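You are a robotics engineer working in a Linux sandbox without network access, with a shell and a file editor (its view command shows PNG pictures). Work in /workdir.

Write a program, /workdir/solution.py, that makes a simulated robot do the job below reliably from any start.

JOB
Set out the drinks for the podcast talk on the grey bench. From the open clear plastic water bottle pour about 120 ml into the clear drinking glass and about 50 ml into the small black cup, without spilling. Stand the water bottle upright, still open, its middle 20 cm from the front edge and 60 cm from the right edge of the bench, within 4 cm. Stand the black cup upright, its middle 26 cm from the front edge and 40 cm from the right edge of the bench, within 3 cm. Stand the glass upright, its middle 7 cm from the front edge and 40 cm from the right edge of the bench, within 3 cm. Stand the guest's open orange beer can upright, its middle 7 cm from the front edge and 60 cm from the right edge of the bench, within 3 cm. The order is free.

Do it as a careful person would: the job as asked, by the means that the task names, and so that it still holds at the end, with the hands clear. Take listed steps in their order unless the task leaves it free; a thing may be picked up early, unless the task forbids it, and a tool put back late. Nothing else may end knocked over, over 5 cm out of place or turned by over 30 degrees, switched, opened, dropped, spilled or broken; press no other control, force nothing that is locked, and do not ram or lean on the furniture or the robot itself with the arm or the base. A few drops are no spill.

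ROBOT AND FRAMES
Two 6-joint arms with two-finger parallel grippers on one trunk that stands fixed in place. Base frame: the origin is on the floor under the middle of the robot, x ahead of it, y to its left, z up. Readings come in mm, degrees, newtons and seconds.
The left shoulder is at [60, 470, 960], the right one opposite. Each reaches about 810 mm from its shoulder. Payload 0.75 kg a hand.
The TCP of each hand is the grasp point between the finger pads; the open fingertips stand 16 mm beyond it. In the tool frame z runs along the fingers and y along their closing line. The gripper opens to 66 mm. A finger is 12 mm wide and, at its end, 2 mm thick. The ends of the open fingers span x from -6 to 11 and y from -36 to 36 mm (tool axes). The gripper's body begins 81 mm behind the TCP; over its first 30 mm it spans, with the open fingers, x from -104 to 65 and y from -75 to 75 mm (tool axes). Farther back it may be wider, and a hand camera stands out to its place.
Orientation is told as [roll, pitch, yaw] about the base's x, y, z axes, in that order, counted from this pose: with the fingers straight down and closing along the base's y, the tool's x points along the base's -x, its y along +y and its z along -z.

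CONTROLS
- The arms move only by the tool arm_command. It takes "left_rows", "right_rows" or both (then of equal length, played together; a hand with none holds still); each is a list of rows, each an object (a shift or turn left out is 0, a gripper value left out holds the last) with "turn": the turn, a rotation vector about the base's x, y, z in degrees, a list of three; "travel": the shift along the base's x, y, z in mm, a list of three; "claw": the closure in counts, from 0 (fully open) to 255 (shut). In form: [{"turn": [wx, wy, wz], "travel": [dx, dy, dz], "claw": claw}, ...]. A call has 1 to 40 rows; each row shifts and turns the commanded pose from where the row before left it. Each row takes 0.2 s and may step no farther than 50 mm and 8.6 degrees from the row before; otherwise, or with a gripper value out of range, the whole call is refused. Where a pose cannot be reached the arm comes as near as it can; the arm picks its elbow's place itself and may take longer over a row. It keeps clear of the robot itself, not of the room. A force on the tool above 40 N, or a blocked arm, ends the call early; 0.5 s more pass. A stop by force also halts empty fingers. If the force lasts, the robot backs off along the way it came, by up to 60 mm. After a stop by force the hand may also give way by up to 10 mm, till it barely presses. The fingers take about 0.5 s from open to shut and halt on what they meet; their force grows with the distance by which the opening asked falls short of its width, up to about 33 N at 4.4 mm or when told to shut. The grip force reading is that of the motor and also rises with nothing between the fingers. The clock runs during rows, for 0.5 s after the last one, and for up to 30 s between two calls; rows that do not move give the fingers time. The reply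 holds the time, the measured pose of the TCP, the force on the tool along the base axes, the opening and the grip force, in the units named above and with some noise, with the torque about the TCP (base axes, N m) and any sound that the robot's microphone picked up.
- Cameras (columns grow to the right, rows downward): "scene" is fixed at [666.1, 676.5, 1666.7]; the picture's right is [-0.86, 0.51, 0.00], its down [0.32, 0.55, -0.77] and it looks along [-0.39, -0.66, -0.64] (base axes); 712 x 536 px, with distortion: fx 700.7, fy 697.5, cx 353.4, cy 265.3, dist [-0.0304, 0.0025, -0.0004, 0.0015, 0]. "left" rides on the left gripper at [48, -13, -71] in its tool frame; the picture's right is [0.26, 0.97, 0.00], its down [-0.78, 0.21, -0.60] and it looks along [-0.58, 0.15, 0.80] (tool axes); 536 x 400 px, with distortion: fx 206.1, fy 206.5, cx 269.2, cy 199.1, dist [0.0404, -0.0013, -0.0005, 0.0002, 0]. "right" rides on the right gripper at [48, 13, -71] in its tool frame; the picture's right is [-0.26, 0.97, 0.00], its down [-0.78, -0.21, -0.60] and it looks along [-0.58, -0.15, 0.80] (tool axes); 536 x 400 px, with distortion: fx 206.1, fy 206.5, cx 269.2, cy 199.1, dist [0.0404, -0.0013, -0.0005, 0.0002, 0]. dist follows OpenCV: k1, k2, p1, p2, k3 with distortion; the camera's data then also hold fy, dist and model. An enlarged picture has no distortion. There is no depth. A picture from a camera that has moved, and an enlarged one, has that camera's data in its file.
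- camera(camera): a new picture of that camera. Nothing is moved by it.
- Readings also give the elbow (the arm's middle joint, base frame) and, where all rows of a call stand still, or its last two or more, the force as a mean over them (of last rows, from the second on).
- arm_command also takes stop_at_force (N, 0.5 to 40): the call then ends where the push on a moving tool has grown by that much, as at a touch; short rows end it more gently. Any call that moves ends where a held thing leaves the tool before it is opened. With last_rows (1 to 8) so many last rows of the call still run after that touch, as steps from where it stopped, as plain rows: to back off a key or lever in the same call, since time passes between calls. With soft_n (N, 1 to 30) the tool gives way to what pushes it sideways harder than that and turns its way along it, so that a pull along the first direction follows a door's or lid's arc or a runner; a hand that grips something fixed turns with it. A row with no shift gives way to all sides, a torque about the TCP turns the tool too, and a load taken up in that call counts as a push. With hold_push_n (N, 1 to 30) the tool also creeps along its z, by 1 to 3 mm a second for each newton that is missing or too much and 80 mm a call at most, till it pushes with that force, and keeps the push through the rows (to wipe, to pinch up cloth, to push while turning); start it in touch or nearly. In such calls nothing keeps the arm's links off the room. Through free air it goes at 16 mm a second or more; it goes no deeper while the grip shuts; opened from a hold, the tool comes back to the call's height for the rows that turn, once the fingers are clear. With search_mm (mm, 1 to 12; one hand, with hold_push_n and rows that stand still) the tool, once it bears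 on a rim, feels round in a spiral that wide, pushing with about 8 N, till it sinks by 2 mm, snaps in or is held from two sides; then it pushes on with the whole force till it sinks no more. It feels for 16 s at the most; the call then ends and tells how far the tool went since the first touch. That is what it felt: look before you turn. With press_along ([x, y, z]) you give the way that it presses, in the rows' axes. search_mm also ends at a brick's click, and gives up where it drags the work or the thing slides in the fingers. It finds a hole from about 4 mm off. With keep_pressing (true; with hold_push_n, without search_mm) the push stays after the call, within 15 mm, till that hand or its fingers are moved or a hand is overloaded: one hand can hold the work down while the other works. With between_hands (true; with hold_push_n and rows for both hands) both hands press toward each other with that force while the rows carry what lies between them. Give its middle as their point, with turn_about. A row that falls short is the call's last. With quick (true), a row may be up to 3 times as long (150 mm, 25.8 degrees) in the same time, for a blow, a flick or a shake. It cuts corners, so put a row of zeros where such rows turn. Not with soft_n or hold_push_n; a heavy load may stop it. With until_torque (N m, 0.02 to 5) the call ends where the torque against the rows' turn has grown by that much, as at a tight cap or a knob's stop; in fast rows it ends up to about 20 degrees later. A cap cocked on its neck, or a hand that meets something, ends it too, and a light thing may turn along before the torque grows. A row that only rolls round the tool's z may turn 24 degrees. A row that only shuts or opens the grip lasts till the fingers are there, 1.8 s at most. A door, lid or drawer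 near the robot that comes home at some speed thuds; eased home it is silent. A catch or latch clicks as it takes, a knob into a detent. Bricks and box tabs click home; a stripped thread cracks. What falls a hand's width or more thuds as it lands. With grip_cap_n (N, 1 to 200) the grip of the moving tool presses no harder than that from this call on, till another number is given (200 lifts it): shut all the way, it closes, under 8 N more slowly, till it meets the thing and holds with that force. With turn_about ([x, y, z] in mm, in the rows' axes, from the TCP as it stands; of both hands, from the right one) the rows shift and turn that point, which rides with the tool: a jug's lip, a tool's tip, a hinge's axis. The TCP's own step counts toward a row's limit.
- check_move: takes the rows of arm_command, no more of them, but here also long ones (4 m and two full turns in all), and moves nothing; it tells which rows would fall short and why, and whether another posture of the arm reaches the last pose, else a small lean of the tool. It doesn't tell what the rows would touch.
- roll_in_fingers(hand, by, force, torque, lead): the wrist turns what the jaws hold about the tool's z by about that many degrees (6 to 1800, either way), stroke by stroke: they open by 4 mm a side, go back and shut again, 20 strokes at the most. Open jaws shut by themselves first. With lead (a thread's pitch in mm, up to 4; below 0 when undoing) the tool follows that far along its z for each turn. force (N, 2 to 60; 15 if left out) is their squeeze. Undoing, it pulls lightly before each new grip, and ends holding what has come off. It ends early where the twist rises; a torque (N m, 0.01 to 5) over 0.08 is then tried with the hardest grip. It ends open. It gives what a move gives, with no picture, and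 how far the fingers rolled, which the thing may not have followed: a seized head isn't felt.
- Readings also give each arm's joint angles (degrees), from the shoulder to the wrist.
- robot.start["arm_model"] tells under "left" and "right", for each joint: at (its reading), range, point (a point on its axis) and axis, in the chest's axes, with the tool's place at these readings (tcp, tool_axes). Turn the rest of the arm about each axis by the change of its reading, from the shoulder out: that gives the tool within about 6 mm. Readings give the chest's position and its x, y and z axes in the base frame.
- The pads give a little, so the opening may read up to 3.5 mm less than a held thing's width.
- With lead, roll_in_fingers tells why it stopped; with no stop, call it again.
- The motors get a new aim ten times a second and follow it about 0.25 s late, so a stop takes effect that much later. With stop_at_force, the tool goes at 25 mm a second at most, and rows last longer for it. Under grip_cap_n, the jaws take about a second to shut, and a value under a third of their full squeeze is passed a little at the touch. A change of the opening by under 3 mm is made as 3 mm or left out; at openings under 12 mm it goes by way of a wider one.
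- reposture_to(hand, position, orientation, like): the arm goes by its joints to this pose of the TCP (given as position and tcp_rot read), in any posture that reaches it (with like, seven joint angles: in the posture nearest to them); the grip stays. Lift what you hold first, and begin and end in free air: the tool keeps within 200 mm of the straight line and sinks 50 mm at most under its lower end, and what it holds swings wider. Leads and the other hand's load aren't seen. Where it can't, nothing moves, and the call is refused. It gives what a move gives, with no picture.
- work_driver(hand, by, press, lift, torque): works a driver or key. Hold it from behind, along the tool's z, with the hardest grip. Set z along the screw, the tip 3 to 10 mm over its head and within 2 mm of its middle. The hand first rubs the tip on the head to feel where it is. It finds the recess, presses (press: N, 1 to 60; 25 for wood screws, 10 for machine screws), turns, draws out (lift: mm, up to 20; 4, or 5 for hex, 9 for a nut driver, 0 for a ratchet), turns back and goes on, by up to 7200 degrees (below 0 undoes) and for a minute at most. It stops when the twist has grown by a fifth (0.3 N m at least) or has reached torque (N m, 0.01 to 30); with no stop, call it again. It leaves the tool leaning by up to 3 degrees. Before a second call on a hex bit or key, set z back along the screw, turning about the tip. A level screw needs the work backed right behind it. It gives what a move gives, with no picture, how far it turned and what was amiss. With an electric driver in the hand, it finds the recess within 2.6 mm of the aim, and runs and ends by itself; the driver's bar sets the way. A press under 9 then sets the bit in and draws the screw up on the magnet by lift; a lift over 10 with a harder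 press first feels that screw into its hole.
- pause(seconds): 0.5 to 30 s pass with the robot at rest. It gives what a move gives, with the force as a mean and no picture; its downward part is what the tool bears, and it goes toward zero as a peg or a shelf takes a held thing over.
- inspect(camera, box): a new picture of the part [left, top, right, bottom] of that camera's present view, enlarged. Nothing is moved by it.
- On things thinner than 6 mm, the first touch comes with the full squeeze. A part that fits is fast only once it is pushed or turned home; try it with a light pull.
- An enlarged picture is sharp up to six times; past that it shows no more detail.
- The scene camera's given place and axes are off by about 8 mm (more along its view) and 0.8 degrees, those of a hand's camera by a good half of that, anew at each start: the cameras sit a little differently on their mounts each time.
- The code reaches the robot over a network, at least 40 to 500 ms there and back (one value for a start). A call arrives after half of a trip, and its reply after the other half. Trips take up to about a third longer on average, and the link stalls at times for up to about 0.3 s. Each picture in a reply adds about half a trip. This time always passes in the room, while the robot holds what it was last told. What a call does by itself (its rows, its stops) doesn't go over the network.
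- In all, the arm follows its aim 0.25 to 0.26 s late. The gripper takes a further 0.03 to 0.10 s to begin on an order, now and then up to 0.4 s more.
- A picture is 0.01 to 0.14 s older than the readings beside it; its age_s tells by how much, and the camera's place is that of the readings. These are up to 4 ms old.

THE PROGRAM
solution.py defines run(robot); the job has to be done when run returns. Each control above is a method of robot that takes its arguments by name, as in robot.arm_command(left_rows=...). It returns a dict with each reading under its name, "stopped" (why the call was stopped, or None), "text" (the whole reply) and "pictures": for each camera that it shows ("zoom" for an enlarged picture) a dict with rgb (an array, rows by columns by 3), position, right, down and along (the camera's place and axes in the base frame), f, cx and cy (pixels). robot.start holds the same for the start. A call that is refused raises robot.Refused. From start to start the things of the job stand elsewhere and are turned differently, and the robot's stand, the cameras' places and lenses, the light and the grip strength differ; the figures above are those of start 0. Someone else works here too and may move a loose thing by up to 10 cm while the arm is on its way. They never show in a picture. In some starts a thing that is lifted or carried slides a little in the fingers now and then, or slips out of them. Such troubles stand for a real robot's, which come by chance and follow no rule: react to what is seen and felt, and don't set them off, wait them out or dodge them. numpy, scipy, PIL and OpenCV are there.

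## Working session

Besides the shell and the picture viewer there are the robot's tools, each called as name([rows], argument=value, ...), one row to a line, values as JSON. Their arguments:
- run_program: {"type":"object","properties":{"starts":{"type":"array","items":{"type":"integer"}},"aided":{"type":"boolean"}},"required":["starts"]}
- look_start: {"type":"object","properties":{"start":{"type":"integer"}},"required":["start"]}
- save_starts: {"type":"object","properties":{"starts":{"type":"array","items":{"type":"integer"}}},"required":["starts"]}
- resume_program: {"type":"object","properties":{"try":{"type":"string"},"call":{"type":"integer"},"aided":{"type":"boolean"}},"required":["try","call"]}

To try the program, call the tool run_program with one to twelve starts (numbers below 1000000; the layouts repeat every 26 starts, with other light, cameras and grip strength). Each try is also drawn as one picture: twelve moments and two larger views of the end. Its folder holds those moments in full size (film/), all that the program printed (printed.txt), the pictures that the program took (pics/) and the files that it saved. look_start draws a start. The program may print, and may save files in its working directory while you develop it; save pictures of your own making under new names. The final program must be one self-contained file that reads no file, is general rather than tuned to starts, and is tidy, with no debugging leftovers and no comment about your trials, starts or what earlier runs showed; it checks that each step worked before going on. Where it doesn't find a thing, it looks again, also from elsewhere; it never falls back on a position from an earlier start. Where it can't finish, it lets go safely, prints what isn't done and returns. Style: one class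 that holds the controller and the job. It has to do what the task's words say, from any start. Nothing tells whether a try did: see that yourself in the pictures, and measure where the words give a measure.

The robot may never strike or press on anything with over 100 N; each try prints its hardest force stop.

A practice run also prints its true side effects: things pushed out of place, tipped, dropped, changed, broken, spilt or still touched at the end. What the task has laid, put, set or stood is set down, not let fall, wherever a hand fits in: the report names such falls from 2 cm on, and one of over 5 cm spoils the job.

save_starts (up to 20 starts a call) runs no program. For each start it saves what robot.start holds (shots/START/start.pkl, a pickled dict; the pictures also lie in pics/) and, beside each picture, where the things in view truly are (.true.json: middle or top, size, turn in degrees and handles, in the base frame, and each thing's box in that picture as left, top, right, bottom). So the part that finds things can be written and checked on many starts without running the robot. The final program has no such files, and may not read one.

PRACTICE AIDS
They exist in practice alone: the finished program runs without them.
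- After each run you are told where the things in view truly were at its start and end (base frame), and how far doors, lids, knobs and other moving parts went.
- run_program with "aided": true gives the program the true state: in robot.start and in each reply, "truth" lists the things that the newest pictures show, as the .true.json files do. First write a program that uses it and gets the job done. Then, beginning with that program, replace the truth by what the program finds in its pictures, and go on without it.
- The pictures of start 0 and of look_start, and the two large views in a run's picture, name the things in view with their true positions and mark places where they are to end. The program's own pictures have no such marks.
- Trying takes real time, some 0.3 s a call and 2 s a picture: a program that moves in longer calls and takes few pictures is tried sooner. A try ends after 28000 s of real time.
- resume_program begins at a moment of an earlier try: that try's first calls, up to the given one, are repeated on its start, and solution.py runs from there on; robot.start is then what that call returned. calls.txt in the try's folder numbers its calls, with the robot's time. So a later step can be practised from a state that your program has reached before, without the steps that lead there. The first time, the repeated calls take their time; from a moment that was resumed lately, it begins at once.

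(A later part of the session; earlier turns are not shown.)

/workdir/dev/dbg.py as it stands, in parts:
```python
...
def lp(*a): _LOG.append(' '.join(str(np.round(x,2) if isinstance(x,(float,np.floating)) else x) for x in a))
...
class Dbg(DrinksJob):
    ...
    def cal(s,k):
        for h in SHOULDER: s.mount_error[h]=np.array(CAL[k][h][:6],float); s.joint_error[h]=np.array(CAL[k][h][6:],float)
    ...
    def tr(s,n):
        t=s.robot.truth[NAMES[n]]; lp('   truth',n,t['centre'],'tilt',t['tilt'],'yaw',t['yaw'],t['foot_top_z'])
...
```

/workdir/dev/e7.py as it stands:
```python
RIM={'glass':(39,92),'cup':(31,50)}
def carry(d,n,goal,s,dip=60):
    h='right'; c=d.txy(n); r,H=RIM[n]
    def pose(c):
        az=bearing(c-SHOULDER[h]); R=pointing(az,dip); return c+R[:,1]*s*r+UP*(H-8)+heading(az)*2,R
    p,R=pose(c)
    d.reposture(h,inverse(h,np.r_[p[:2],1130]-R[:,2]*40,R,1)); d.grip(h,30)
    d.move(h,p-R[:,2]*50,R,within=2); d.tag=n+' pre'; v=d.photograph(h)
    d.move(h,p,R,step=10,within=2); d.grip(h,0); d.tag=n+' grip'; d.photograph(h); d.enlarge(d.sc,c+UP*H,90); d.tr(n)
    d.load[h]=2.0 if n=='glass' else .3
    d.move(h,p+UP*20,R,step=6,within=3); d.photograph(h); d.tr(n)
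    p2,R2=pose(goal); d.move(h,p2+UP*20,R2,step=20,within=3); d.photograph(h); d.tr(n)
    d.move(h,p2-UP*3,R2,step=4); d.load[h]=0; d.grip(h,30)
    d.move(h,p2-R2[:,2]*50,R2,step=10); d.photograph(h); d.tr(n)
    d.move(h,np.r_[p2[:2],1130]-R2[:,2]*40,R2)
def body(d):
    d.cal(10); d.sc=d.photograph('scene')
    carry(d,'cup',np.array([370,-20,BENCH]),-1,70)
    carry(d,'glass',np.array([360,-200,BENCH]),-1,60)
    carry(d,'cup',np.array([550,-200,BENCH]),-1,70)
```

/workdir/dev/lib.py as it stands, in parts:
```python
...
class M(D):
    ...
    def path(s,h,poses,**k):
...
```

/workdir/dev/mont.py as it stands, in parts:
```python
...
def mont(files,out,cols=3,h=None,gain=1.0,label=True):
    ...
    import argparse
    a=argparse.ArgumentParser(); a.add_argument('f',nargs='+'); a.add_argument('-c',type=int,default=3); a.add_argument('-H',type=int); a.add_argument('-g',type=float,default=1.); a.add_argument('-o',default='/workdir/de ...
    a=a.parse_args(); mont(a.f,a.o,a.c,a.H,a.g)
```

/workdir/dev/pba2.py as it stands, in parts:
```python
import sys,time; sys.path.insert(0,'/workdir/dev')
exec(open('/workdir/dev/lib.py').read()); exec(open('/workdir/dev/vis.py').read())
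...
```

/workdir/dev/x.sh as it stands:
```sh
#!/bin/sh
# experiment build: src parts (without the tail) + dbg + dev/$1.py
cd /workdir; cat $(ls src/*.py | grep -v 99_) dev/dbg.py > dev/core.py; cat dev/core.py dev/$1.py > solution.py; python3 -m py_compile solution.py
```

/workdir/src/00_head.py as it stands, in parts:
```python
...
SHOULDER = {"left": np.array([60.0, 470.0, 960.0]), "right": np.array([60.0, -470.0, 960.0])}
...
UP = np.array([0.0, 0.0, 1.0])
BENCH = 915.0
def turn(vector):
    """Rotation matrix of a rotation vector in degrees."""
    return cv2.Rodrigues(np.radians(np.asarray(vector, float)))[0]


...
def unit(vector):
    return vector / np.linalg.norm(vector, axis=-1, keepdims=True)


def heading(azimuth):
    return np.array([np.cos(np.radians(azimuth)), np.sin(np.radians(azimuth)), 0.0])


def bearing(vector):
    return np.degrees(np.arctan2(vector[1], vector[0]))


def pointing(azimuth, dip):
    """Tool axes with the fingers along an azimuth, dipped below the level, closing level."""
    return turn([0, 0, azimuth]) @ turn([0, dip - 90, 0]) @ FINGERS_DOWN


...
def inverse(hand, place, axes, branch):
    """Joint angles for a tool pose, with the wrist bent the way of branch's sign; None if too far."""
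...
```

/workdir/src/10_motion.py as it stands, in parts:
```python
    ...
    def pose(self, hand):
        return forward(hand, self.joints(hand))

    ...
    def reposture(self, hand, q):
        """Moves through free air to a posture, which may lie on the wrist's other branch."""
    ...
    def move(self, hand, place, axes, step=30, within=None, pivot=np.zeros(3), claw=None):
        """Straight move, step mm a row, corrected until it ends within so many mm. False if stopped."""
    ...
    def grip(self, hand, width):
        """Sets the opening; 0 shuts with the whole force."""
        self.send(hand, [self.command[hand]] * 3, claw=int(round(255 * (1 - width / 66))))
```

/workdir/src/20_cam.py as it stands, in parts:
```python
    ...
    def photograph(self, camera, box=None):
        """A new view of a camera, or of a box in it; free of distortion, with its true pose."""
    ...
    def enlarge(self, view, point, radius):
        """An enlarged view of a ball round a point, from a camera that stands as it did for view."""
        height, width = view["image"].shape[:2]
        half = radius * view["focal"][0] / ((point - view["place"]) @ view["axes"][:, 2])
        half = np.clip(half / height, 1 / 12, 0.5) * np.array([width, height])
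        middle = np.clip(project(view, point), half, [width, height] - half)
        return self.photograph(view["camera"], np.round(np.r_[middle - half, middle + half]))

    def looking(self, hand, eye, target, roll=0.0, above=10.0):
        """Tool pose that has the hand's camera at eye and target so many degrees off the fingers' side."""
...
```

run_program(starts=[10], aided=true)

```text
start 10: the program crashed; ended at 20 s after 18 calls; force stops 0; side effects: none; picture: runs/012_start10/film.png
truly, at the start (base frame, mm): water bottle middle [552.0, 12.0, 1021.0], turned 144.0 degrees; glass middle [598.0, -145.0, 961.0], turned 144.0 degrees; mixing cup middle [410.0, -163.0, 940.0], turned -173.0 degrees; open beer can middle [364.0, 99.0, 972.0], turned 64.0 degrees; face towel middle [521.0, -426.0, 918.0], its own corners [[366.0, -267.0, 918.0], [363.0, -570.0, 921.0], [667.0, -578.0, 918.0], [669.0, -276.0, 918.0]], 100% lying open; green spray bottle trigger middle [678.0, 524.0, 1105.0], turned to -0.0 degrees (shut 0.0, open 20.0); green spray bottle middle [647.0, 513.0, 1032.0], turned -160.0 degrees; hair dryer middle [667.0, 318.0, 942.0], turned -90.0 degrees
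truly, at the end (base frame, mm): water bottle middle [552.0, 12.0, 1021.0], turned 144.0 degrees; glass middle [598.0, -145.0, 961.0], turned 144.0 degrees; mixing cup middle [372.0, -21.0, 940.0], turned -153.0 degrees; open beer can middle [364.0, 99.0, 972.0], turned 64.0 degrees; lid middle [550.0, 130.0, 921.0], turned -90.0 degrees; UV steriliser door middle [741.0, 15.0, 1046.0], turned to -0.0 degrees (shut 0.0, open 88.0); UV steriliser power key middle [748.0, -105.0, 943.0], slid to -0.0 (shut 0.0, open 2.0); stock cabinet top drawer middle [541.0, -295.0, 765.0], slid to 0.0 (shut 0.0, open 430.0); green spray bottle trigger middle [678.0, 524.0, 1105.0], turned to -0.0 degrees (shut 0.0, open 20.0); green spray bottle middle [647.0, 513.0, 1032.0], turned -160.0 degrees; face towel middle [521.0, -426.0, 918.0], its own corners [[366.0, -267.0, 918.0], [363.0, -570.0, 921.0], [667.0, -578.0, 918.0], [669.0, -276.0, 918.0]], 100% lying open; hair dryer middle [667.0, 318.0, 942.0], turned -90.0 degrees; hair dryer switch middle [662.0, 278.0, 968.0], slid to 0.0 (shut 0.0, open 12.0)
truly, parts that move: green spray bottle trigger turns from 0 (shut) to 20 (open) degrees: -0 at the start, -0 to -0 on the way, -0 at the end; towel warmer door turns from 0 (shut) to 88 (open) degrees: -0 at the start, -0 to -0 on the way, -0 at the end; UV steriliser door turns from 0 (shut) to 88 (open) degrees: -0 at the start, -0 to -0 on the way, -0 at the end; UV steriliser power key slides from 0 (shut) to 2 (open) mm: -0 at the start, -0 to -0 on the way, -0 at the end; stock cabinet top drawer slides from 0 (shut) to 430 (open) mm: 0 at the start, 0 to 0 on the way, 0 at the end; stock cabinet second drawer slides from 0 (shut) to 430 (open) mm: 0 at the start, 0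 to 0 on the way, 0 at the end; hair dryer switch slides from 0 (shut) to 12 (open) mm: 0 at the start, 0 to 0 on the way, 0 at the end
Traceback (most recent call last):
  File "solution.py", line 316, in run
    try: body(d)
         ~~~~^^^
  File "solution.py", line 335, in body
    carry(d,'cup',np.array([370,-20,BENCH]),-1,70)
    ~~~~~^^^^^^^^^^^^^^^^^^^^^^^^^^^^^^^^^^^^^^^^^
  File "solution.py", line 332, in carry
    d.move(h,np.r_[p2[:2],1130]-R2[:,2]*40,R2)
    ~~~~~~^^^^^^^^^^^^^^^^^^^^^^^^^^^^^^^^^^^^
  File "solution.py", line 304, in move
    n=s.robot.n; r=super().move(hand,place,axes,*a,**k); p,R=s.pose(hand)
                   ~~~~~~~~~~~~^^^^^^^^^^^^^^^^^^^^^^^^
  File "solution.py", line 211, in move
    raise RuntimeError(f"the {hand} arm can't reach {np.round(place)}")
RuntimeError: the right arm can't reach [ 389.  -47. 1168.]
```

```bash
cd /workdir; python3 - <<'E'
s=open('dev/e7.py').read()
s=s.replace("d.reposture(h,inverse(h,np.r_[p[:2],1130]-R[:,2]*40,R,1))","hov=lambda p:(np.r_[p[:2],1110]-heading(bearing(p-SHOULDER[h]))*70,pointing(bearing(p-SHOULDER[h]),48))\n    d.reposture(h,inverse(h,*hov(p),1))")
s=s.replace("d.move(h,np.r_[p2[:2],1130]-R2[:,2]*40,R2)","d.move(h,*hov(p2))").replace("-1,70)","-1,60)").replace("np.array([360,-200,BENCH]),-1,60","np.array([360,-200,BENCH]),-1,55")
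open('dev/e7.py','w').write(s)
E
dev/x.sh e7
```

```text
(no output)
```

run_program(starts=[10], aided=true)

```text
start 10: the program ran to its end; ended at 62 s after 52 calls; force stops 0; side effects: none; picture: runs/013_start10/film.png
truly, at the start (base frame, mm): water bottle middle [552.0, 12.0, 1021.0], turned 144.0 degrees; glass middle [598.0, -145.0, 961.0], turned 144.0 degrees; mixing cup middle [410.0, -163.0, 940.0], turned -173.0 degrees; open beer can middle [364.0, 99.0, 972.0], turned 64.0 degrees; face towel middle [521.0, -426.0, 918.0], its own corners [[366.0, -267.0, 918.0], [363.0, -570.0, 921.0], [667.0, -578.0, 918.0], [669.0, -276.0, 918.0]], 100% lying open; green spray bottle trigger middle [678.0, 524.0, 1105.0], turned to -0.0 degrees (shut 0.0, open 20.0); green spray bottle middle [647.0, 513.0, 1032.0], turned -160.0 degrees; hair dryer middle [667.0, 318.0, 942.0], turned -90.0 degrees
truly, at the end (base frame, mm): water bottle middle [552.0, 12.0, 1021.0], turned 144.0 degrees; glass middle [366.0, -200.0, 961.0], turned 155.0 degrees; mixing cup middle [548.0, -209.0, 940.0], turned 176.0 degrees; open beer can middle [364.0, 99.0, 972.0], turned 64.0 degrees; face towel middle [521.0, -426.0, 918.0], its own corners [[366.0, -267.0, 918.0], [363.0, -570.0, 921.0], [667.0, -578.0, 918.0], [669.0, -276.0, 918.0]], 100% lying open; towel warmer door middle [742.0, -395.0, 1062.0], turned to -0.0 degrees (shut 0.0, open 88.0); UV steriliser power key middle [748.0, -105.0, 943.0], slid to -0.0 (shut 0.0, open 2.0); stock cabinet top drawer middle [541.0, -295.0, 765.0], slid to 0.0 (shut 0.0, open 430.0); UV steriliser door middle [741.0, 15.0, 1046.0], turned to -0.0 degrees (shut 0.0, open 88.0); green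 spray bottle trigger middle [678.0, 524.0, 1105.0], turned to -0.0 degrees (shut 0.0, open 20.0); green spray bottle middle [647.0, 513.0, 1032.0], turned -160.0 degrees; towel warmer power key middle [748.0, -525.0, 943.0], slid to -0.0 (shut 0.0, open 2.0); towel warmer middle [860.0, -395.0, 1035.0], turned -90.0 degrees; hair dryer middle [667.0, 318.0, 942.0], turned -90.0 degrees; lid middle [550.0, 130.0, 921.0], turned -90.0 degrees
truly, parts that move: green spray bottle trigger turns from 0 (shut) to 20 (open) degrees: -0 at the start, -0 to -0 on the way, -0 at the end; stock cabinet top drawer slides from 0 (shut) to 430 (open) mm: 0 at the start, 0 to 0 on the way, 0 at the end; towel warmer door turns from 0 (shut) to 88 (open) degrees: -0 at the start, -0 to -0 on the way, -0 at the end; UV steriliser power key slides from 0 (shut) to 2 (open) mm: -0 at the start, -0 to -0 on the way, -0 at the end; UV steriliser door turns from 0 (shut) to 88 (open) degrees: -0 at the start, -0 to -0 on the way, -0 at the end; stock cabinet second drawer slides from 0 (shut) to 430 (open) mm: 0 at the start, 0 to 0 on the way, 0 at the end; hair dryer switch slides from 0 (shut) to 12 (open) mm: 0 at the start, 0 to 0 on the way, 0 at the end; towel warmer power key slides from 0 (shut) to 2 (open) mm: -0 at the start, -0 to -0 on the way, -0 at the end
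```

```bash
cd /workdir; cat > dev/sv.py <<'E'
import sys,pickle,cv2,numpy as np,glob,argparse
sys.path.insert(0,'/workdir/dev'); from mont import mont
a=argparse.ArgumentParser(); a.add_argument('run'); a.add_argument('sel',nargs='?',default=':'); a.add_argument('-c',type=int,default=4); a.add_argument('-H',type=int,default=300); a.add_argument('-g',type=float,default=1.5); a.add_argument('-k',default='')
a=a.parse_args(); V=list(enumerate(pickle.load(open(glob.glob(f'/workdir/runs/{a.run}*/views.pkl')[0],'rb'))))
V=[(i,v) for i,v in V if a.k in v['camera']+('Z' if v['box'] is not None else 'F')+':'+v['tag']]
S=[]
for s in a.sel.split(','): S+=eval(f'V[{s}]') if ':' in s else [V[int(s)]]
ims=[]
for i,v in S:
    im=v['image'][...,::-1]; im=cv2.resize(im,(int(im.shape[1]*a.H/im.shape[0]),a.H),interpolation=cv2.INTER_AREA if a.H<im.shape[0] else cv2.INTER_CUBIC)
    im=(255*(im/255.)**(1/a.g)).astype(np.uint8); cv2.putText(im,f"{i} {v['camera'][0]} {v['tag']}",(4,14),0,.45,(0,255,255),1); ims.append(im)
mont(ims,'/workdir/dev/m.png',a.c); print(len(V),'views')
E
cut -c1-170 runs/013*/log.txt; python3 dev/sv.py 013 1:13
```

```text
#3 grip r 30 -> 30.1 0.2 [ 376.3 -228.5 1108.7]
#4 t5.3 move r 1 [ 413.2 -201.5 1000.3] miss [-0.4 -0.7  1. ] [ 0.2 -0.1 -0.1] q [ 36.  -1. 108.   4.  43.  -7.] w 30.1
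#6 t7.5 move r 1 [ 431.9 -185.   957. ] miss [-0.9  1.  -1.1] [0.  0.  0.1] q [ 37.   7. 107.   4.  36.  -7.] w 30.1
#7 grip r 0 -> 0.0 23.1 [ 431.4 -183.5  956.6]
   truth cup [454.0, -113.0, 940.0] tilt 0 yaw -169.0 [915.0, 965.0]
#10 t11.2 move r 1 [ 431.9 -185.   977. ] miss [0.1 0.1 2.4] [ 0.2 -0.2 -0. ] q [ 36.   5. 105.   4.  40.  -7.] w 0.0
   truth cup [454.0, -113.0, 940.0] tilt 0 yaw -169.0 [915.0, 965.0]
#12 t13.8 move r 1 [396.7 -35.9 977. ] miss [ 0.4 -0.  -0.8] [-0.4 -0.2  0. ] q [52. 20. 84.  2. 46. -5.] w 0.0
   truth cup [454.0, -113.0, 940.0] tilt 0 yaw -169.0 [915.0, 965.0]
#14 t16.0 move r 1 [396.7 -35.9 954. ] miss [ 0.1  0.4 -1.5] [-0.4  0.2 -0.1] q [52. 21. 86.  3. 43. -5.] w 0.0
#15 grip r 30 -> 30.1 0.1 [396.1 -36.3 949.8]
#16 t19.4 move r 1 [ 382.5  -56.5 1000.3] miss [-0.1 -1.3 -5. ] [-0.5  0.6 -0.1] q [51. 15. 88.  3. 48. -6.] w 30.1
   truth cup [454.0, -113.0, 940.0] tilt 0 yaw -169.0 [915.0, 965.0]
#18 t21.4 move r 1 [ 353.8  -91.3 1110. ] miss [-0.2 -1.4  0. ] [ 0.  0. -0.] q [52. -3. 94.  0. 47. -0.] w 30.1
#20 grip r 30 -> 30.1 0.3 [ 556.6 -209.5 1101.7]
#21 t25.3 move r 1 [ 595.3 -192.2 1040. ] miss [-0.9  0.5  0.2] [ 0.2 -0.   0.3] q [27. 27. 63.  4. 55. -6.] w 30.1
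#23 t27.5 move r 1 [ 619.9 -177.3  999. ] miss [ 0.7 -0.1 -0. ] [ 0.2  0.  -0.2] q [27. 34. 58.  3. 53. -5.] w 30.1
#24 grip r 0 -> 5.3 29.1 [ 621.1 -176.6  999. ]
   truth glass [599.0, -147.0, 962.0] tilt 3 yaw 145.0 [914.0, 1011.0]
#27 t31.1 move r 1 [ 619.9 -177.3 1019. ] miss [ 2.1  0.7 -2. ] [ 0.  -0.1  0. ] q [27. 35. 54.  3. 56. -5.] w 5.0
   truth glass [602.0, -149.0, 978.0] tilt 2 yaw 145.0 [930.0, 1026.0]
#29 t34.5 move r 1 [ 387.6 -227.7 1019. ] miss [2.1 0.2 2.7] [ 0.4 -0.6 -0.1] q [ 34. -10. 116.   7.  39. -12.] w 5.0
   truth glass [364.0, -203.0, 982.0] tilt 3 yaw 155.0 [933.0, 1031.0]
#31 t36.8 move r 1 [ 387.6 -227.7  996. ] miss [1.6 0.8 5.7] [ 0.2 -1.1  0.6] q [ 34.  -9. 119.   8.  35. -13.] w 5.0
#32 grip r 30 -> 29.8 0.1 [ 387.9 -226.3  998.2]
#33 t40.2 move r 1 [ 366.3 -246.8 1040. ] miss [-1.1 -1.2  1.4] [ 0.3  0.  -0. ] q [ 33. -17. 119.   7.  44. -12.] w 29.8
   truth glass [366.0, -201.0, 961.0] tilt 0 yaw 156.0 [915.0, 1007.0]
#35 t41.8 move r 1 [ 331.3 -269.3 1110. ] miss [-0.1 -0.6  1.6] [ 0.3 -0.2  0.1] q [ 36. -30. 118.   0.  49.  -0.] w 29.8
#37 grip r 30 -> 29.8 0.1 [ 418.8 -180.4 1102.5]
#38 t46.0 move r 1 [ 456.9 -150.4 1000.3] miss [-1.3  1.  -1.5] [-0.2  0.4 -0.4] q [38. 12. 92.  3. 47. -5.] w 29.8
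#40 t48.0 move r 1 [ 475.4 -133.6  957. ] miss [-1.3 -0.9 -2.4] [-0.4  0.6 -0.1] q [38. 18. 90.  3. 42. -6.] w 29.8
#41 grip r 0 -> 4.3 29.2 [ 474.7 -134.3  954.4]
   truth cup [453.0, -117.0, 942.0] tilt 4 yaw -160.0 [914.0, 969.0]
#44 t51.6 move r 1 [ 475.4 -133.6  977. ] miss [-0.3  2.  -3.9] [-0.4  0.4 -0.2] q [39. 18. 88.  2. 45. -5.] w 4.3
   truth cup [453.0, -114.0, 961.0] tilt 4 yaw -161.0 [933.0, 988.0]
#46 t54.0 move r 1 [ 566.7 -226.2  977. ] miss [-0.7  1.1 -2.5] [ 0.1  0.3 -0.2] q [25. 23. 80.  3. 48. -5.] w 3.4
   truth cup [553.0, -202.0, 959.0] tilt 11 yaw -178.0 [927.0, 991.0]
#48 t56.1 move r 1 [ 566.7 -226.2  954. ] miss [ 1.5 -0.4  5.3] [ 0.5 -0.1 -0.2] q [25. 23. 82.  3. 44. -6.] w 3.4
#49 grip r 30 -> 30.4 0.1 [ 566.9 -227.8  952.4]
#50 t59.5 move r 1 [ 544.8 -238.3 1000.3] miss [-1.  -1.1 -4.5] [-0.4  0.5 -0. ] q [25. 17. 85.  3. 49. -5.] w 30.4
   truth cup [548.0, -209.0, 940.0] tilt 0 yaw 176.0 [915.0, 965.0]
#52 t61.5 move r 1 [ 503.6 -256.5 1110. ] miss [-0.9  0.7 -0.2] [-0.1 -0.2  0.3] q [26. -0. 91. -0. 47. -0.] w 30.4
19 views
```

View /workdir/dev/m.png

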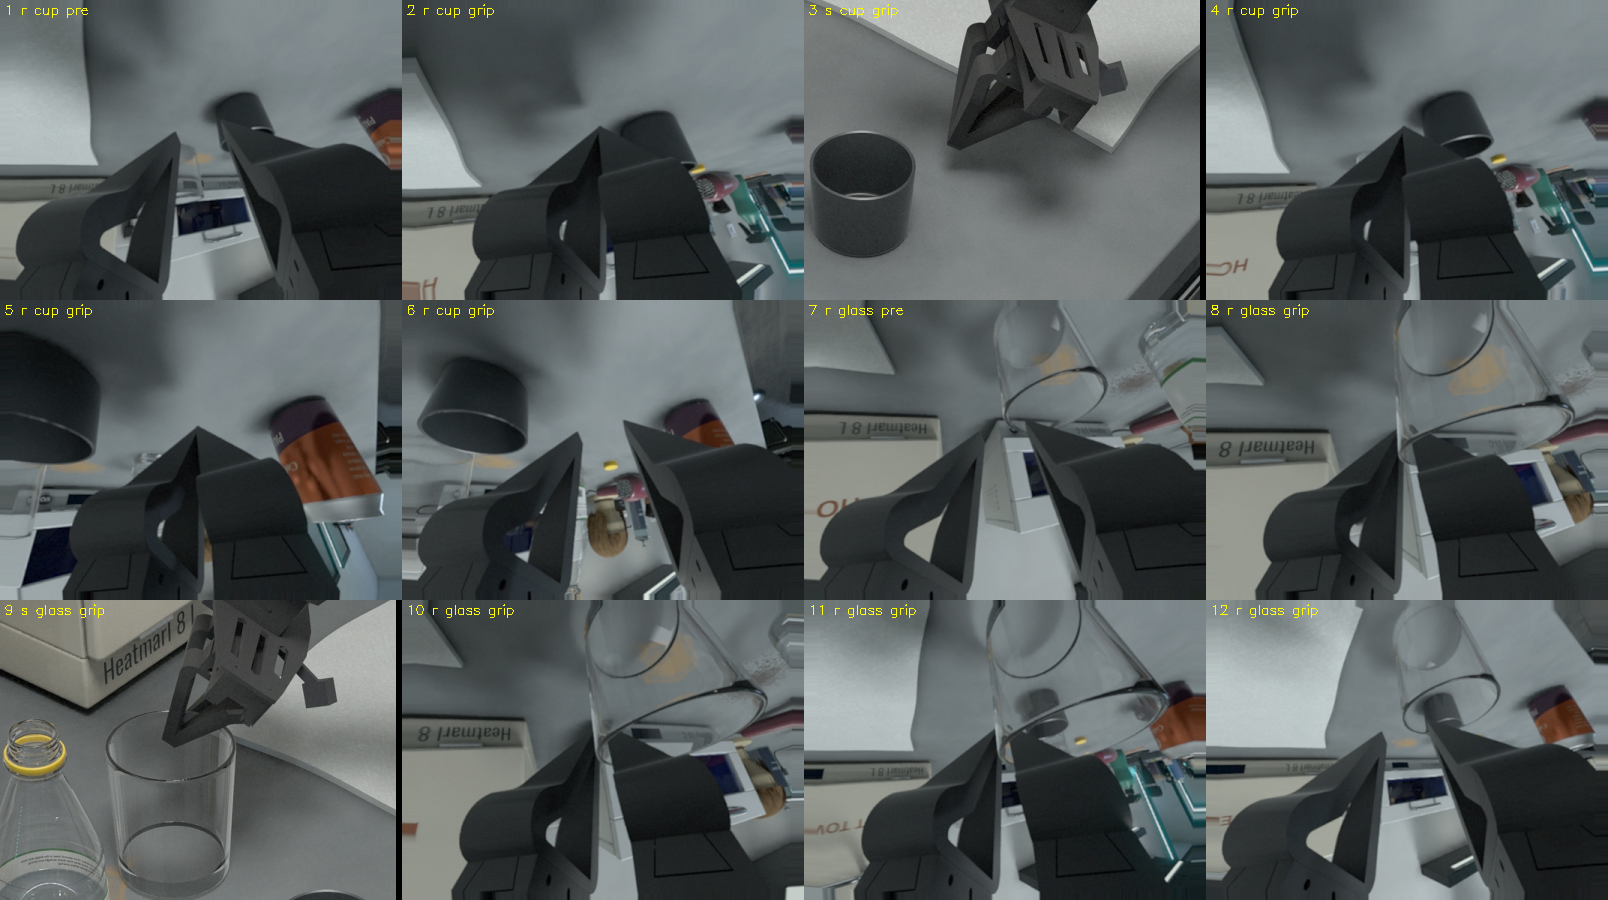

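```bash
cd /workdir
cat > dev/e8.py <<'E'
def body(d):
    d.cal(10); h='right'; d.sc=d.photograph('scene')
    b=np.array([552,12,BENCH]); G=np.array([366,-200,BENCH]); C=np.array([548,-209,BENCH])
    az=bearing(b-SHOULDER[h])-15; u=heading(az); R=pointing(az,10)
    d.reposture(h,inverse(h,b-u*130+UP*230,pointing(az,15),-1)); d.grip(h,66)
    d.move(h,b-u*100+UP*180,R,within=3); d.tag='b pre'; d.photograph(h)
    d.move(h,b+UP*180,R,step=15,within=1); d.photograph(h); d.tr('bottle')
    d.move(h,b+UP*90,R,step=6); d.tr('bottle')
    d.grip(h,0); d.tag='b grip'; d.photograph(h); d.tr('bottle'); d.load[h]=3.5
    p0,Ra=d.pose(h); axis=Ra.T@UP; foot=Ra.T@(np.r_[p0[:2],BENCH]-p0)
    d.move(h,p0+UP*20,R,step=6,within=4); d.photograph(h); d.tr('bottle')
    def watch(V):
        k=unit((SHOULDER['left']-V)*[1,1,0]); eye=V+k*260+UP*200
        d.reposture('left',inverse('left',*d.looking('left',eye,V+UP*30),1)); d.tag='watch'; return d.photograph('left')
    def at(V,az,t,hh):
        u=heading(az); left=heading(az+90); Q0=pointing(az,10); lip=foot+axis*213+Q0.T@left*11
        Q=turn(-u*t)@Q0; return V+UP*hh-left*10-Q@lip,Q,lip
    azg=bearing(G-SHOULDER[h])-12
    p,Q,lip=at(G,azg,45,92+45)
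    d.move(h,p0+UP*130,R); d.move(h,np.r_[p[:2],p0[2]+130],pointing(azg,10),step=20); d.move(h,p,Q,step=15)
    pl=watch(G)
    for t in [45,60,70,76,80,82,84,86,88,90,92,70]:
        p,Q,lip=at(G,azg,t,92+np.interp(t,[45,80],[45,28])); d.move(h,p,Q,step=10,pivot=lip); d.tag=str(t); d.tr('bottle'); lp('tilt',np.degrees(np.arccos((d.pose(h)[1]@axis)[2])))
        d.photograph(h); d.enlarge(pl,G+UP*70,95)
        if t in(45,92,70): d.enlarge(d.sc,G+UP*70+heading(azg-90)*60,130)
        if t>=80: d.robot.pause(seconds=2.0); d.tag+='+'; d.enlarge(pl,G+UP*45,60)
E
dev/x.sh e8
```

```text
(no output)
```

resume_program(try="013_start10", call=52, aided=true)

```text
start 10: the program ran to its end; ended at 134 s after 73 calls; force stops 0; side effects: water bottle tipped; water bottle is still touched; picture: runs/014_start10/film.png
truly, at the start (base frame, mm): water bottle middle [552.0, 12.0, 1021.0], turned 144.0 degrees; glass middle [598.0, -145.0, 961.0], turned 144.0 degrees; mixing cup middle [410.0, -163.0, 940.0], turned -173.0 degrees; open beer can middle [364.0, 99.0, 972.0], turned 64.0 degrees; face towel middle [521.0, -426.0, 918.0], its own corners [[366.0, -267.0, 918.0], [363.0, -570.0, 921.0], [667.0, -578.0, 918.0], [669.0, -276.0, 918.0]], 100% lying open; green spray bottle trigger middle [678.0, 524.0, 1105.0], turned to -0.0 degrees (shut 0.0, open 20.0); green spray bottle middle [647.0, 513.0, 1032.0], turned -160.0 degrees; hair dryer middle [667.0, 318.0, 942.0], turned -90.0 degrees
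truly, at the end (base frame, mm): water bottle middle [424.0, -317.0, 1003.0], turned 158.0 degrees; glass middle [366.0, -200.0, 961.0], turned 155.0 degrees; mixing cup middle [548.0, -209.0, 940.0], turned 176.0 degrees; open beer can middle [364.0, 99.0, 972.0], turned 64.0 degrees; face towel middle [521.0, -437.0, 918.0], its own corners [[375.0, -290.0, 918.0], [370.0, -584.0, 921.0], [670.0, -578.0, 918.0], [657.0, -277.0, 918.0]], 100% lying open; stock cabinet top drawer middle [541.0, -295.0, 765.0], slid to 0.0 (shut 0.0, open 430.0); towel warmer door middle [742.0, -395.0, 1062.0], turned to -0.0 degrees (shut 0.0, open 88.0); lid middle [550.0, 130.0, 921.0], turned -90.0 degrees; towel warmer power key middle [748.0, -525.0, 943.0], slid to -0.0 (shut 0.0, open 2.0); UV steriliser power key middle [748.0, -105.0, 943.0], slid to -0.0 (shut 0.0, open 2.0); stock cabinet second drawer middle [535.0, -295.0, 573.0], slid to 0.0 (shut 0.0, open 430.0)
truly, parts that move: green spray bottle trigger turns from 0 (shut) to 20 (open) degrees: -0 at the start, -0 to -0 on the way, -0 at the end; stock cabinet top drawer slides from 0 (shut) to 430 (open) mm: 0 at the start, 0 to 0 on the way, 0 at the end; towel warmer door turns from 0 (shut) to 88 (open) degrees: -0 at the start, -0 to -0 on the way, -0 at the end; UV steriliser power key slides from 0 (shut) to 2 (open) mm: -0 at the start, -0 to -0 on the way, -0 at the end; UV steriliser door turns from 0 (shut) to 88 (open) degrees: -0 at the start, -0 to -0 on the way, -0 at the end; stock cabinet second drawer slides from 0 (shut) to 430 (open) mm: 0 at the start, 0 to 0 on the way, 0 at the end; hair dryer switch slides from 0 (shut) to 12 (open) mm: 0 at the start, 0 to 0 on the way, 0 at the end;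 towel warmer power key slides from 0 (shut) to 2 (open) mm: -0 at the start, -0 to -0 on the way, -0 at the end
```

```bash
cd /workdir; cut -c1-150 runs/014*/log.txt | grep -v "^#.*move r 1 .*w 5[89]" ; python3 dev/sv.py 014 : -k leftZ -c 6 -H 240
```

```text
#3 grip r 66 -> 66.0 0.1 [ 439.5  -52.2 1142.5]
#4 t67.3 move r 1 [ 464.9  -37.1 1095. ] miss [ 0.4 -0.6 -2.2] [ 0.2  0.5 -0. ] q [ 55.  14.  97.  70. -27. -63.] w 66.0
#8 t71.7 move r 3 [ 552.   12. 1095.] miss [0.2 0.1 0.4] [-0.2 -0.4  0.1] q [ 50.  31.  70.  89. -20. -86.] w 66.0
   truth bottle [552.0, 12.0, 1021.0] tilt 0 yaw 144.0 [915.0, 1128.0]
#10 t75.9 move r 1 [ 552.   12. 1005.] miss [-0.2  0.2 -1.7] [-0.3 -0.   0.1] q [ 50.  37.  77.  57. -24. -51.] w 66.0
   truth bottle [552.0, 12.0, 1021.0] tilt 0 yaw 144.0 [915.0, 1128.0]
#11 grip r 0 -> 59.5 29.1 [ 551.3   12.6 1002.4]
   truth bottle [552.0, 11.0, 1022.0] tilt 0 yaw 144.0 [915.0, 1128.0]
   truth bottle [551.0, 8.0, 1048.0] tilt 4 yaw 137.0 [939.0, 1157.0]
   truth bottle [411.0, -281.0, 1008.0] tilt 48 yaw 141.0 [910.0, 1107.0]
tilt 47.81
   truth bottle [416.0, -304.0, 997.0] tilt 60 yaw 152.0 [909.0, 1085.0]
tilt 58.85
   truth bottle [424.0, -316.0, 1010.0] tilt 68 yaw 159.0 [935.0, 1085.0]
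tilt 68.45
   truth bottle [425.0, -317.0, 1019.0] tilt 75 yaw 170.0 [955.0, 1084.0]
tilt 75.3
   truth bottle [425.0, -316.0, 1026.0] tilt 80 yaw -179.0 [969.0, 1084.0]
tilt 79.52
   truth bottle [428.0, -322.0, 1031.0] tilt 81 yaw -176.0 [977.0, 1085.0]
tilt 81.53
   truth bottle [428.0, -322.0, 1035.0] tilt 84 yaw -168.0 [986.0, 1085.0]
tilt 84.16
   truth bottle [428.0, -322.0, 1040.0] tilt 86 yaw -162.0 [994.0, 1087.0]
tilt 85.78
   truth bottle [427.0, -321.0, 1043.0] tilt 88 yaw -154.0 [1000.0, 1086.0]
tilt 87.79
   truth bottle [427.0, -321.0, 1049.0] tilt 89 yaw -147.0 [1009.0, 1089.0]
tilt 89.43
   truth bottle [427.0, -321.0, 1052.0] tilt 91 yaw -138.0 [1011.0, 1093.0]
tilt 91.56
   truth bottle [424.0, -317.0, 1004.0] tilt 69 yaw 158.0 [931.0, 1077.0]
tilt 69.57
19 views
```

View /workdir/dev/m.png

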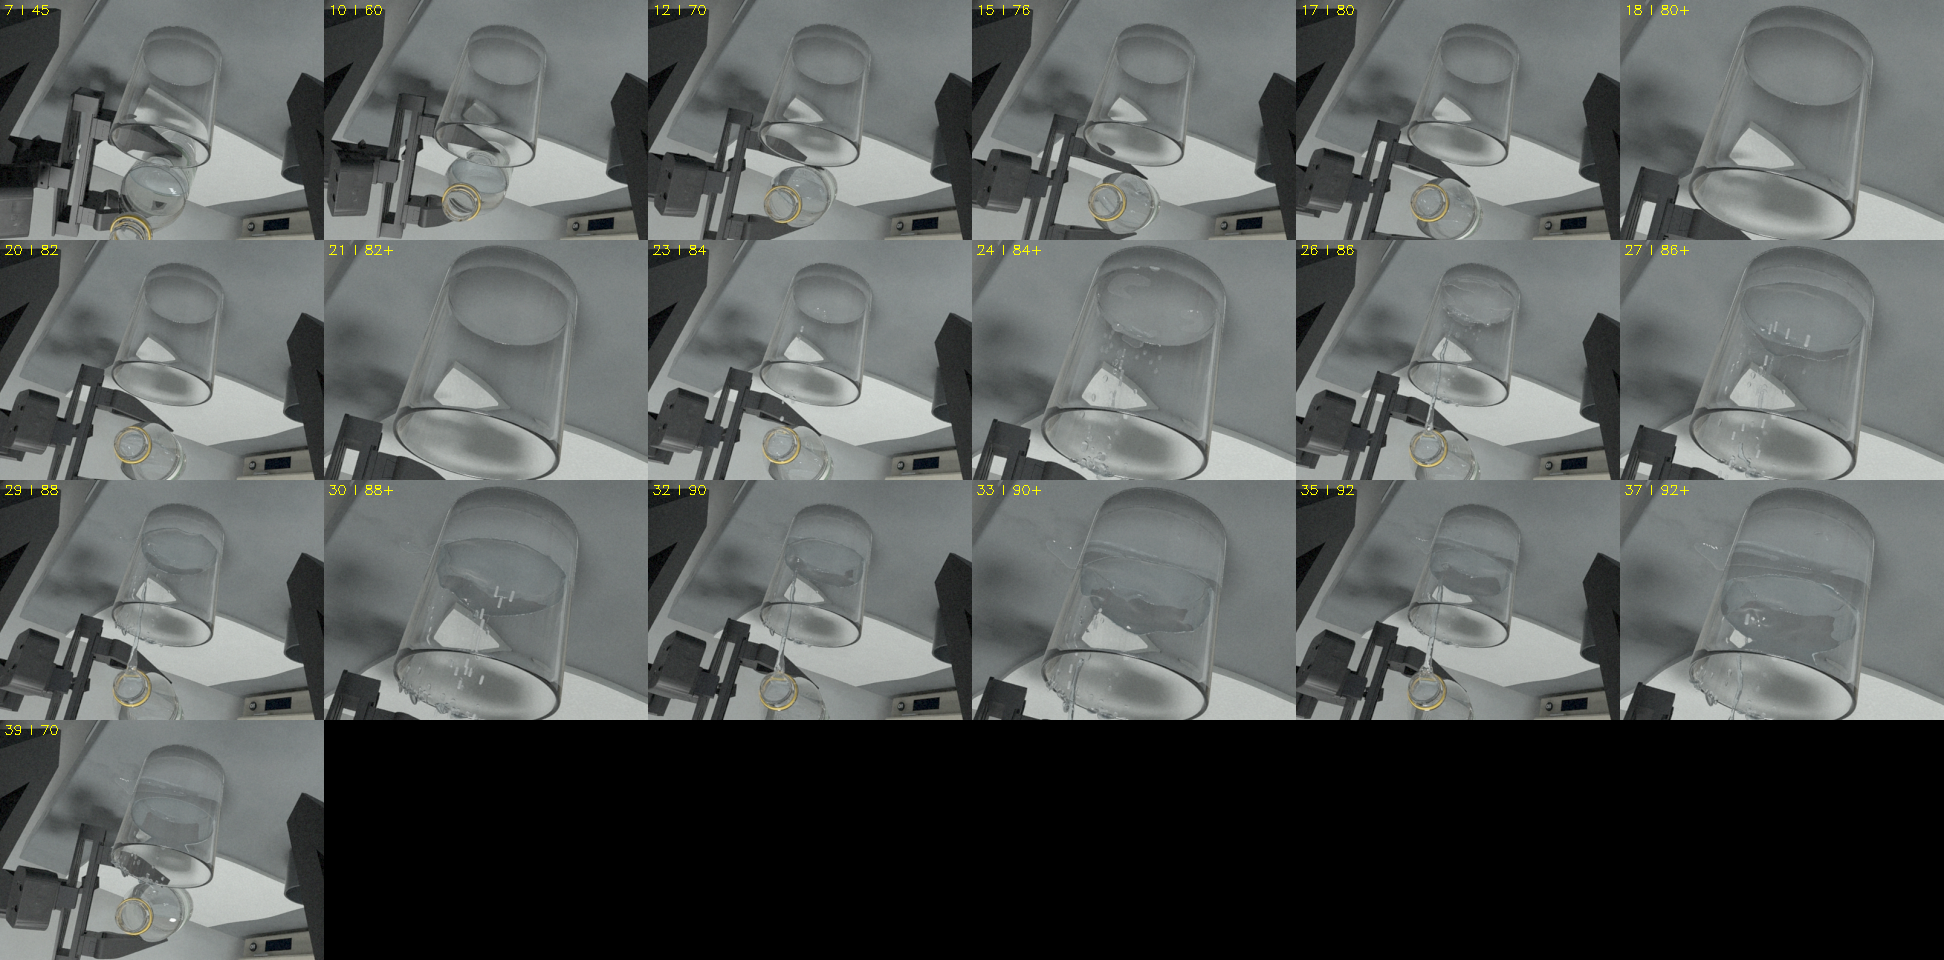

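```bash
cd /workdir; python3 - <<'E'
import pickle,glob,cv2,numpy as np,sys
sys.path.insert(0,'dev'); from mont import mont
V=pickle.load(open(glob.glob('runs/014*/views.pkl')[0],'rb'))
ims=[]
for i in [24,29,30,36,39,40,28,34,38]:
    v=V[i]; im=v['image'][...,::-1]
    if v['camera']=='left': im=im[::-1,::-1]
    im=cv2.resize(im,(640,478),interpolation=cv2.INTER_CUBIC).astype(np.float32); im=np.clip(im/np.percentile(im,99)*255,0,255).astype(np.uint8)
    cv2.putText(im,f"{i} {v['camera']} {v['tag']} t{v['t']}",(4,14),0,.5,(0,255,255),1); ims.append(im)
mont(ims,'dev/m.png',3)
E
grep "move r" runs/014*/log.txt | tail -16 | cut -c1-150
```

```text
#13 t79.8 move r 1 [ 551.3   12.6 1022.4] miss [ 2.2 -0.3  7.7] [ 0.6 -0.6 -0.3] q [ 50.  35.  76.  63. -24. -57.] w 58.6
#15 t81.6 move r 1 [ 551.3   12.6 1132.4] miss [-0.7  0.2  4.9] [ 0.3 -0.3  0.3] q [  50.   30.   64.  107.  -21. -104.] w 58.6
#16 t85.8 move r 1 [ 418.4 -292.4 1132.4] miss [-1.5  1.6  9.1] [ 1.1 -1.1  0.4] q [ 24. -28. 134. -41. -10.  40.] w 58.6
#17 t88.9 move r 1 [ 418.4 -292.4  970.7] miss [ 1.6  6.2 29. ] [ 0.9 -5.1  1.2] q [ 31.  -2. 151.   9. -57. -51.] w 58.9
#20 t92.6 move r 1 [ 418.4 -292.4  970.7] miss [ 0.4  6.6 27.6] [ 0.  -5.6  1.4] q [ 31.  -2. 151.   8. -57. -52.] w 59.2
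#24 t95.2 move r 1 [ 427.2 -307.9  991.1] miss [-3.  -1.9 -2.2] [0.7 0.7 0.3] q [ 26.  -3. 152.   7. -53. -63.] w 58.9
#27 t97.3 move r 1 [ 430.9 -314.5 1006.9] miss [ 0.9 -3.7 -2.1] [ 1.   1.  -1.1] q [ 25.  -6. 150.   8. -51. -74.] w 58.9
#31 t99.4 move r 1 [ 432.3 -316.9 1016.8] miss [ 1.  -1.4 -1.5] [ 0.4  0.3 -0.4] q [ 25.  -7. 150.   7. -51. -80.] w 58.9
#34 t101.1 move r 1 [ 432.8 -317.9 1023.6] miss [ 0.3  0.  -0.6] [0.2 0.2 0.1] q [ 25.  -8. 150.   6. -50. -84.] w 58.9
#39 t105.5 move r 1 [ 433.  -318.1 1028. ] miss [ 0.9 -1.7  0.2] [ 0.2  0.2 -0.4] q [ 25.  -9. 149.   7. -49. -86.] w 58.9
#44 t109.9 move r 1 [ 433.  -318.3 1032.4] miss [ 1.  -1.6  0.7] [-0.3 -0.2 -0.4] q [ 25.  -9. 149.   7. -49. -89.] w 58.9
#49 t114.3 move r 1 [ 433.  -318.3 1036.8] miss [ 0.7 -1.4  1.3] [ 0.1 -0.1 -0.5] q [ 25. -10. 149.   8. -48. -91.] w 58.9
#54 t118.8 move r 1 [ 433.  -318.2 1041.2] miss [ 0.3 -0.5  0.1] [ 0.  -0.  -0.1] q [ 25. -11. 149.   7. -48. -93.] w 58.9
#59 t123.2 move r 1 [ 432.8 -317.9 1045.6] miss [ 0.  -0.3  1.4] [ 0.5 -0.   0. ] q [ 25. -11. 149.   7. -47. -95.] w 58.9
#64 t127.7 move r 1 [ 432.6 -317.5 1050. ] miss [ 0.3 -0.6 -0.1] [ 0.4 -0.1  0. ] q [ 25. -12. 148.   7. -47. -97.] w 58.6
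#70 t133.6 move r 1 [ 430.9 -314.5 1006.9] miss [-0.7 -0.7 -5.8] [-0.   0.6 -0. ] q [ 25.  -5. 151.   7. -52. -74.] w 58.6
```

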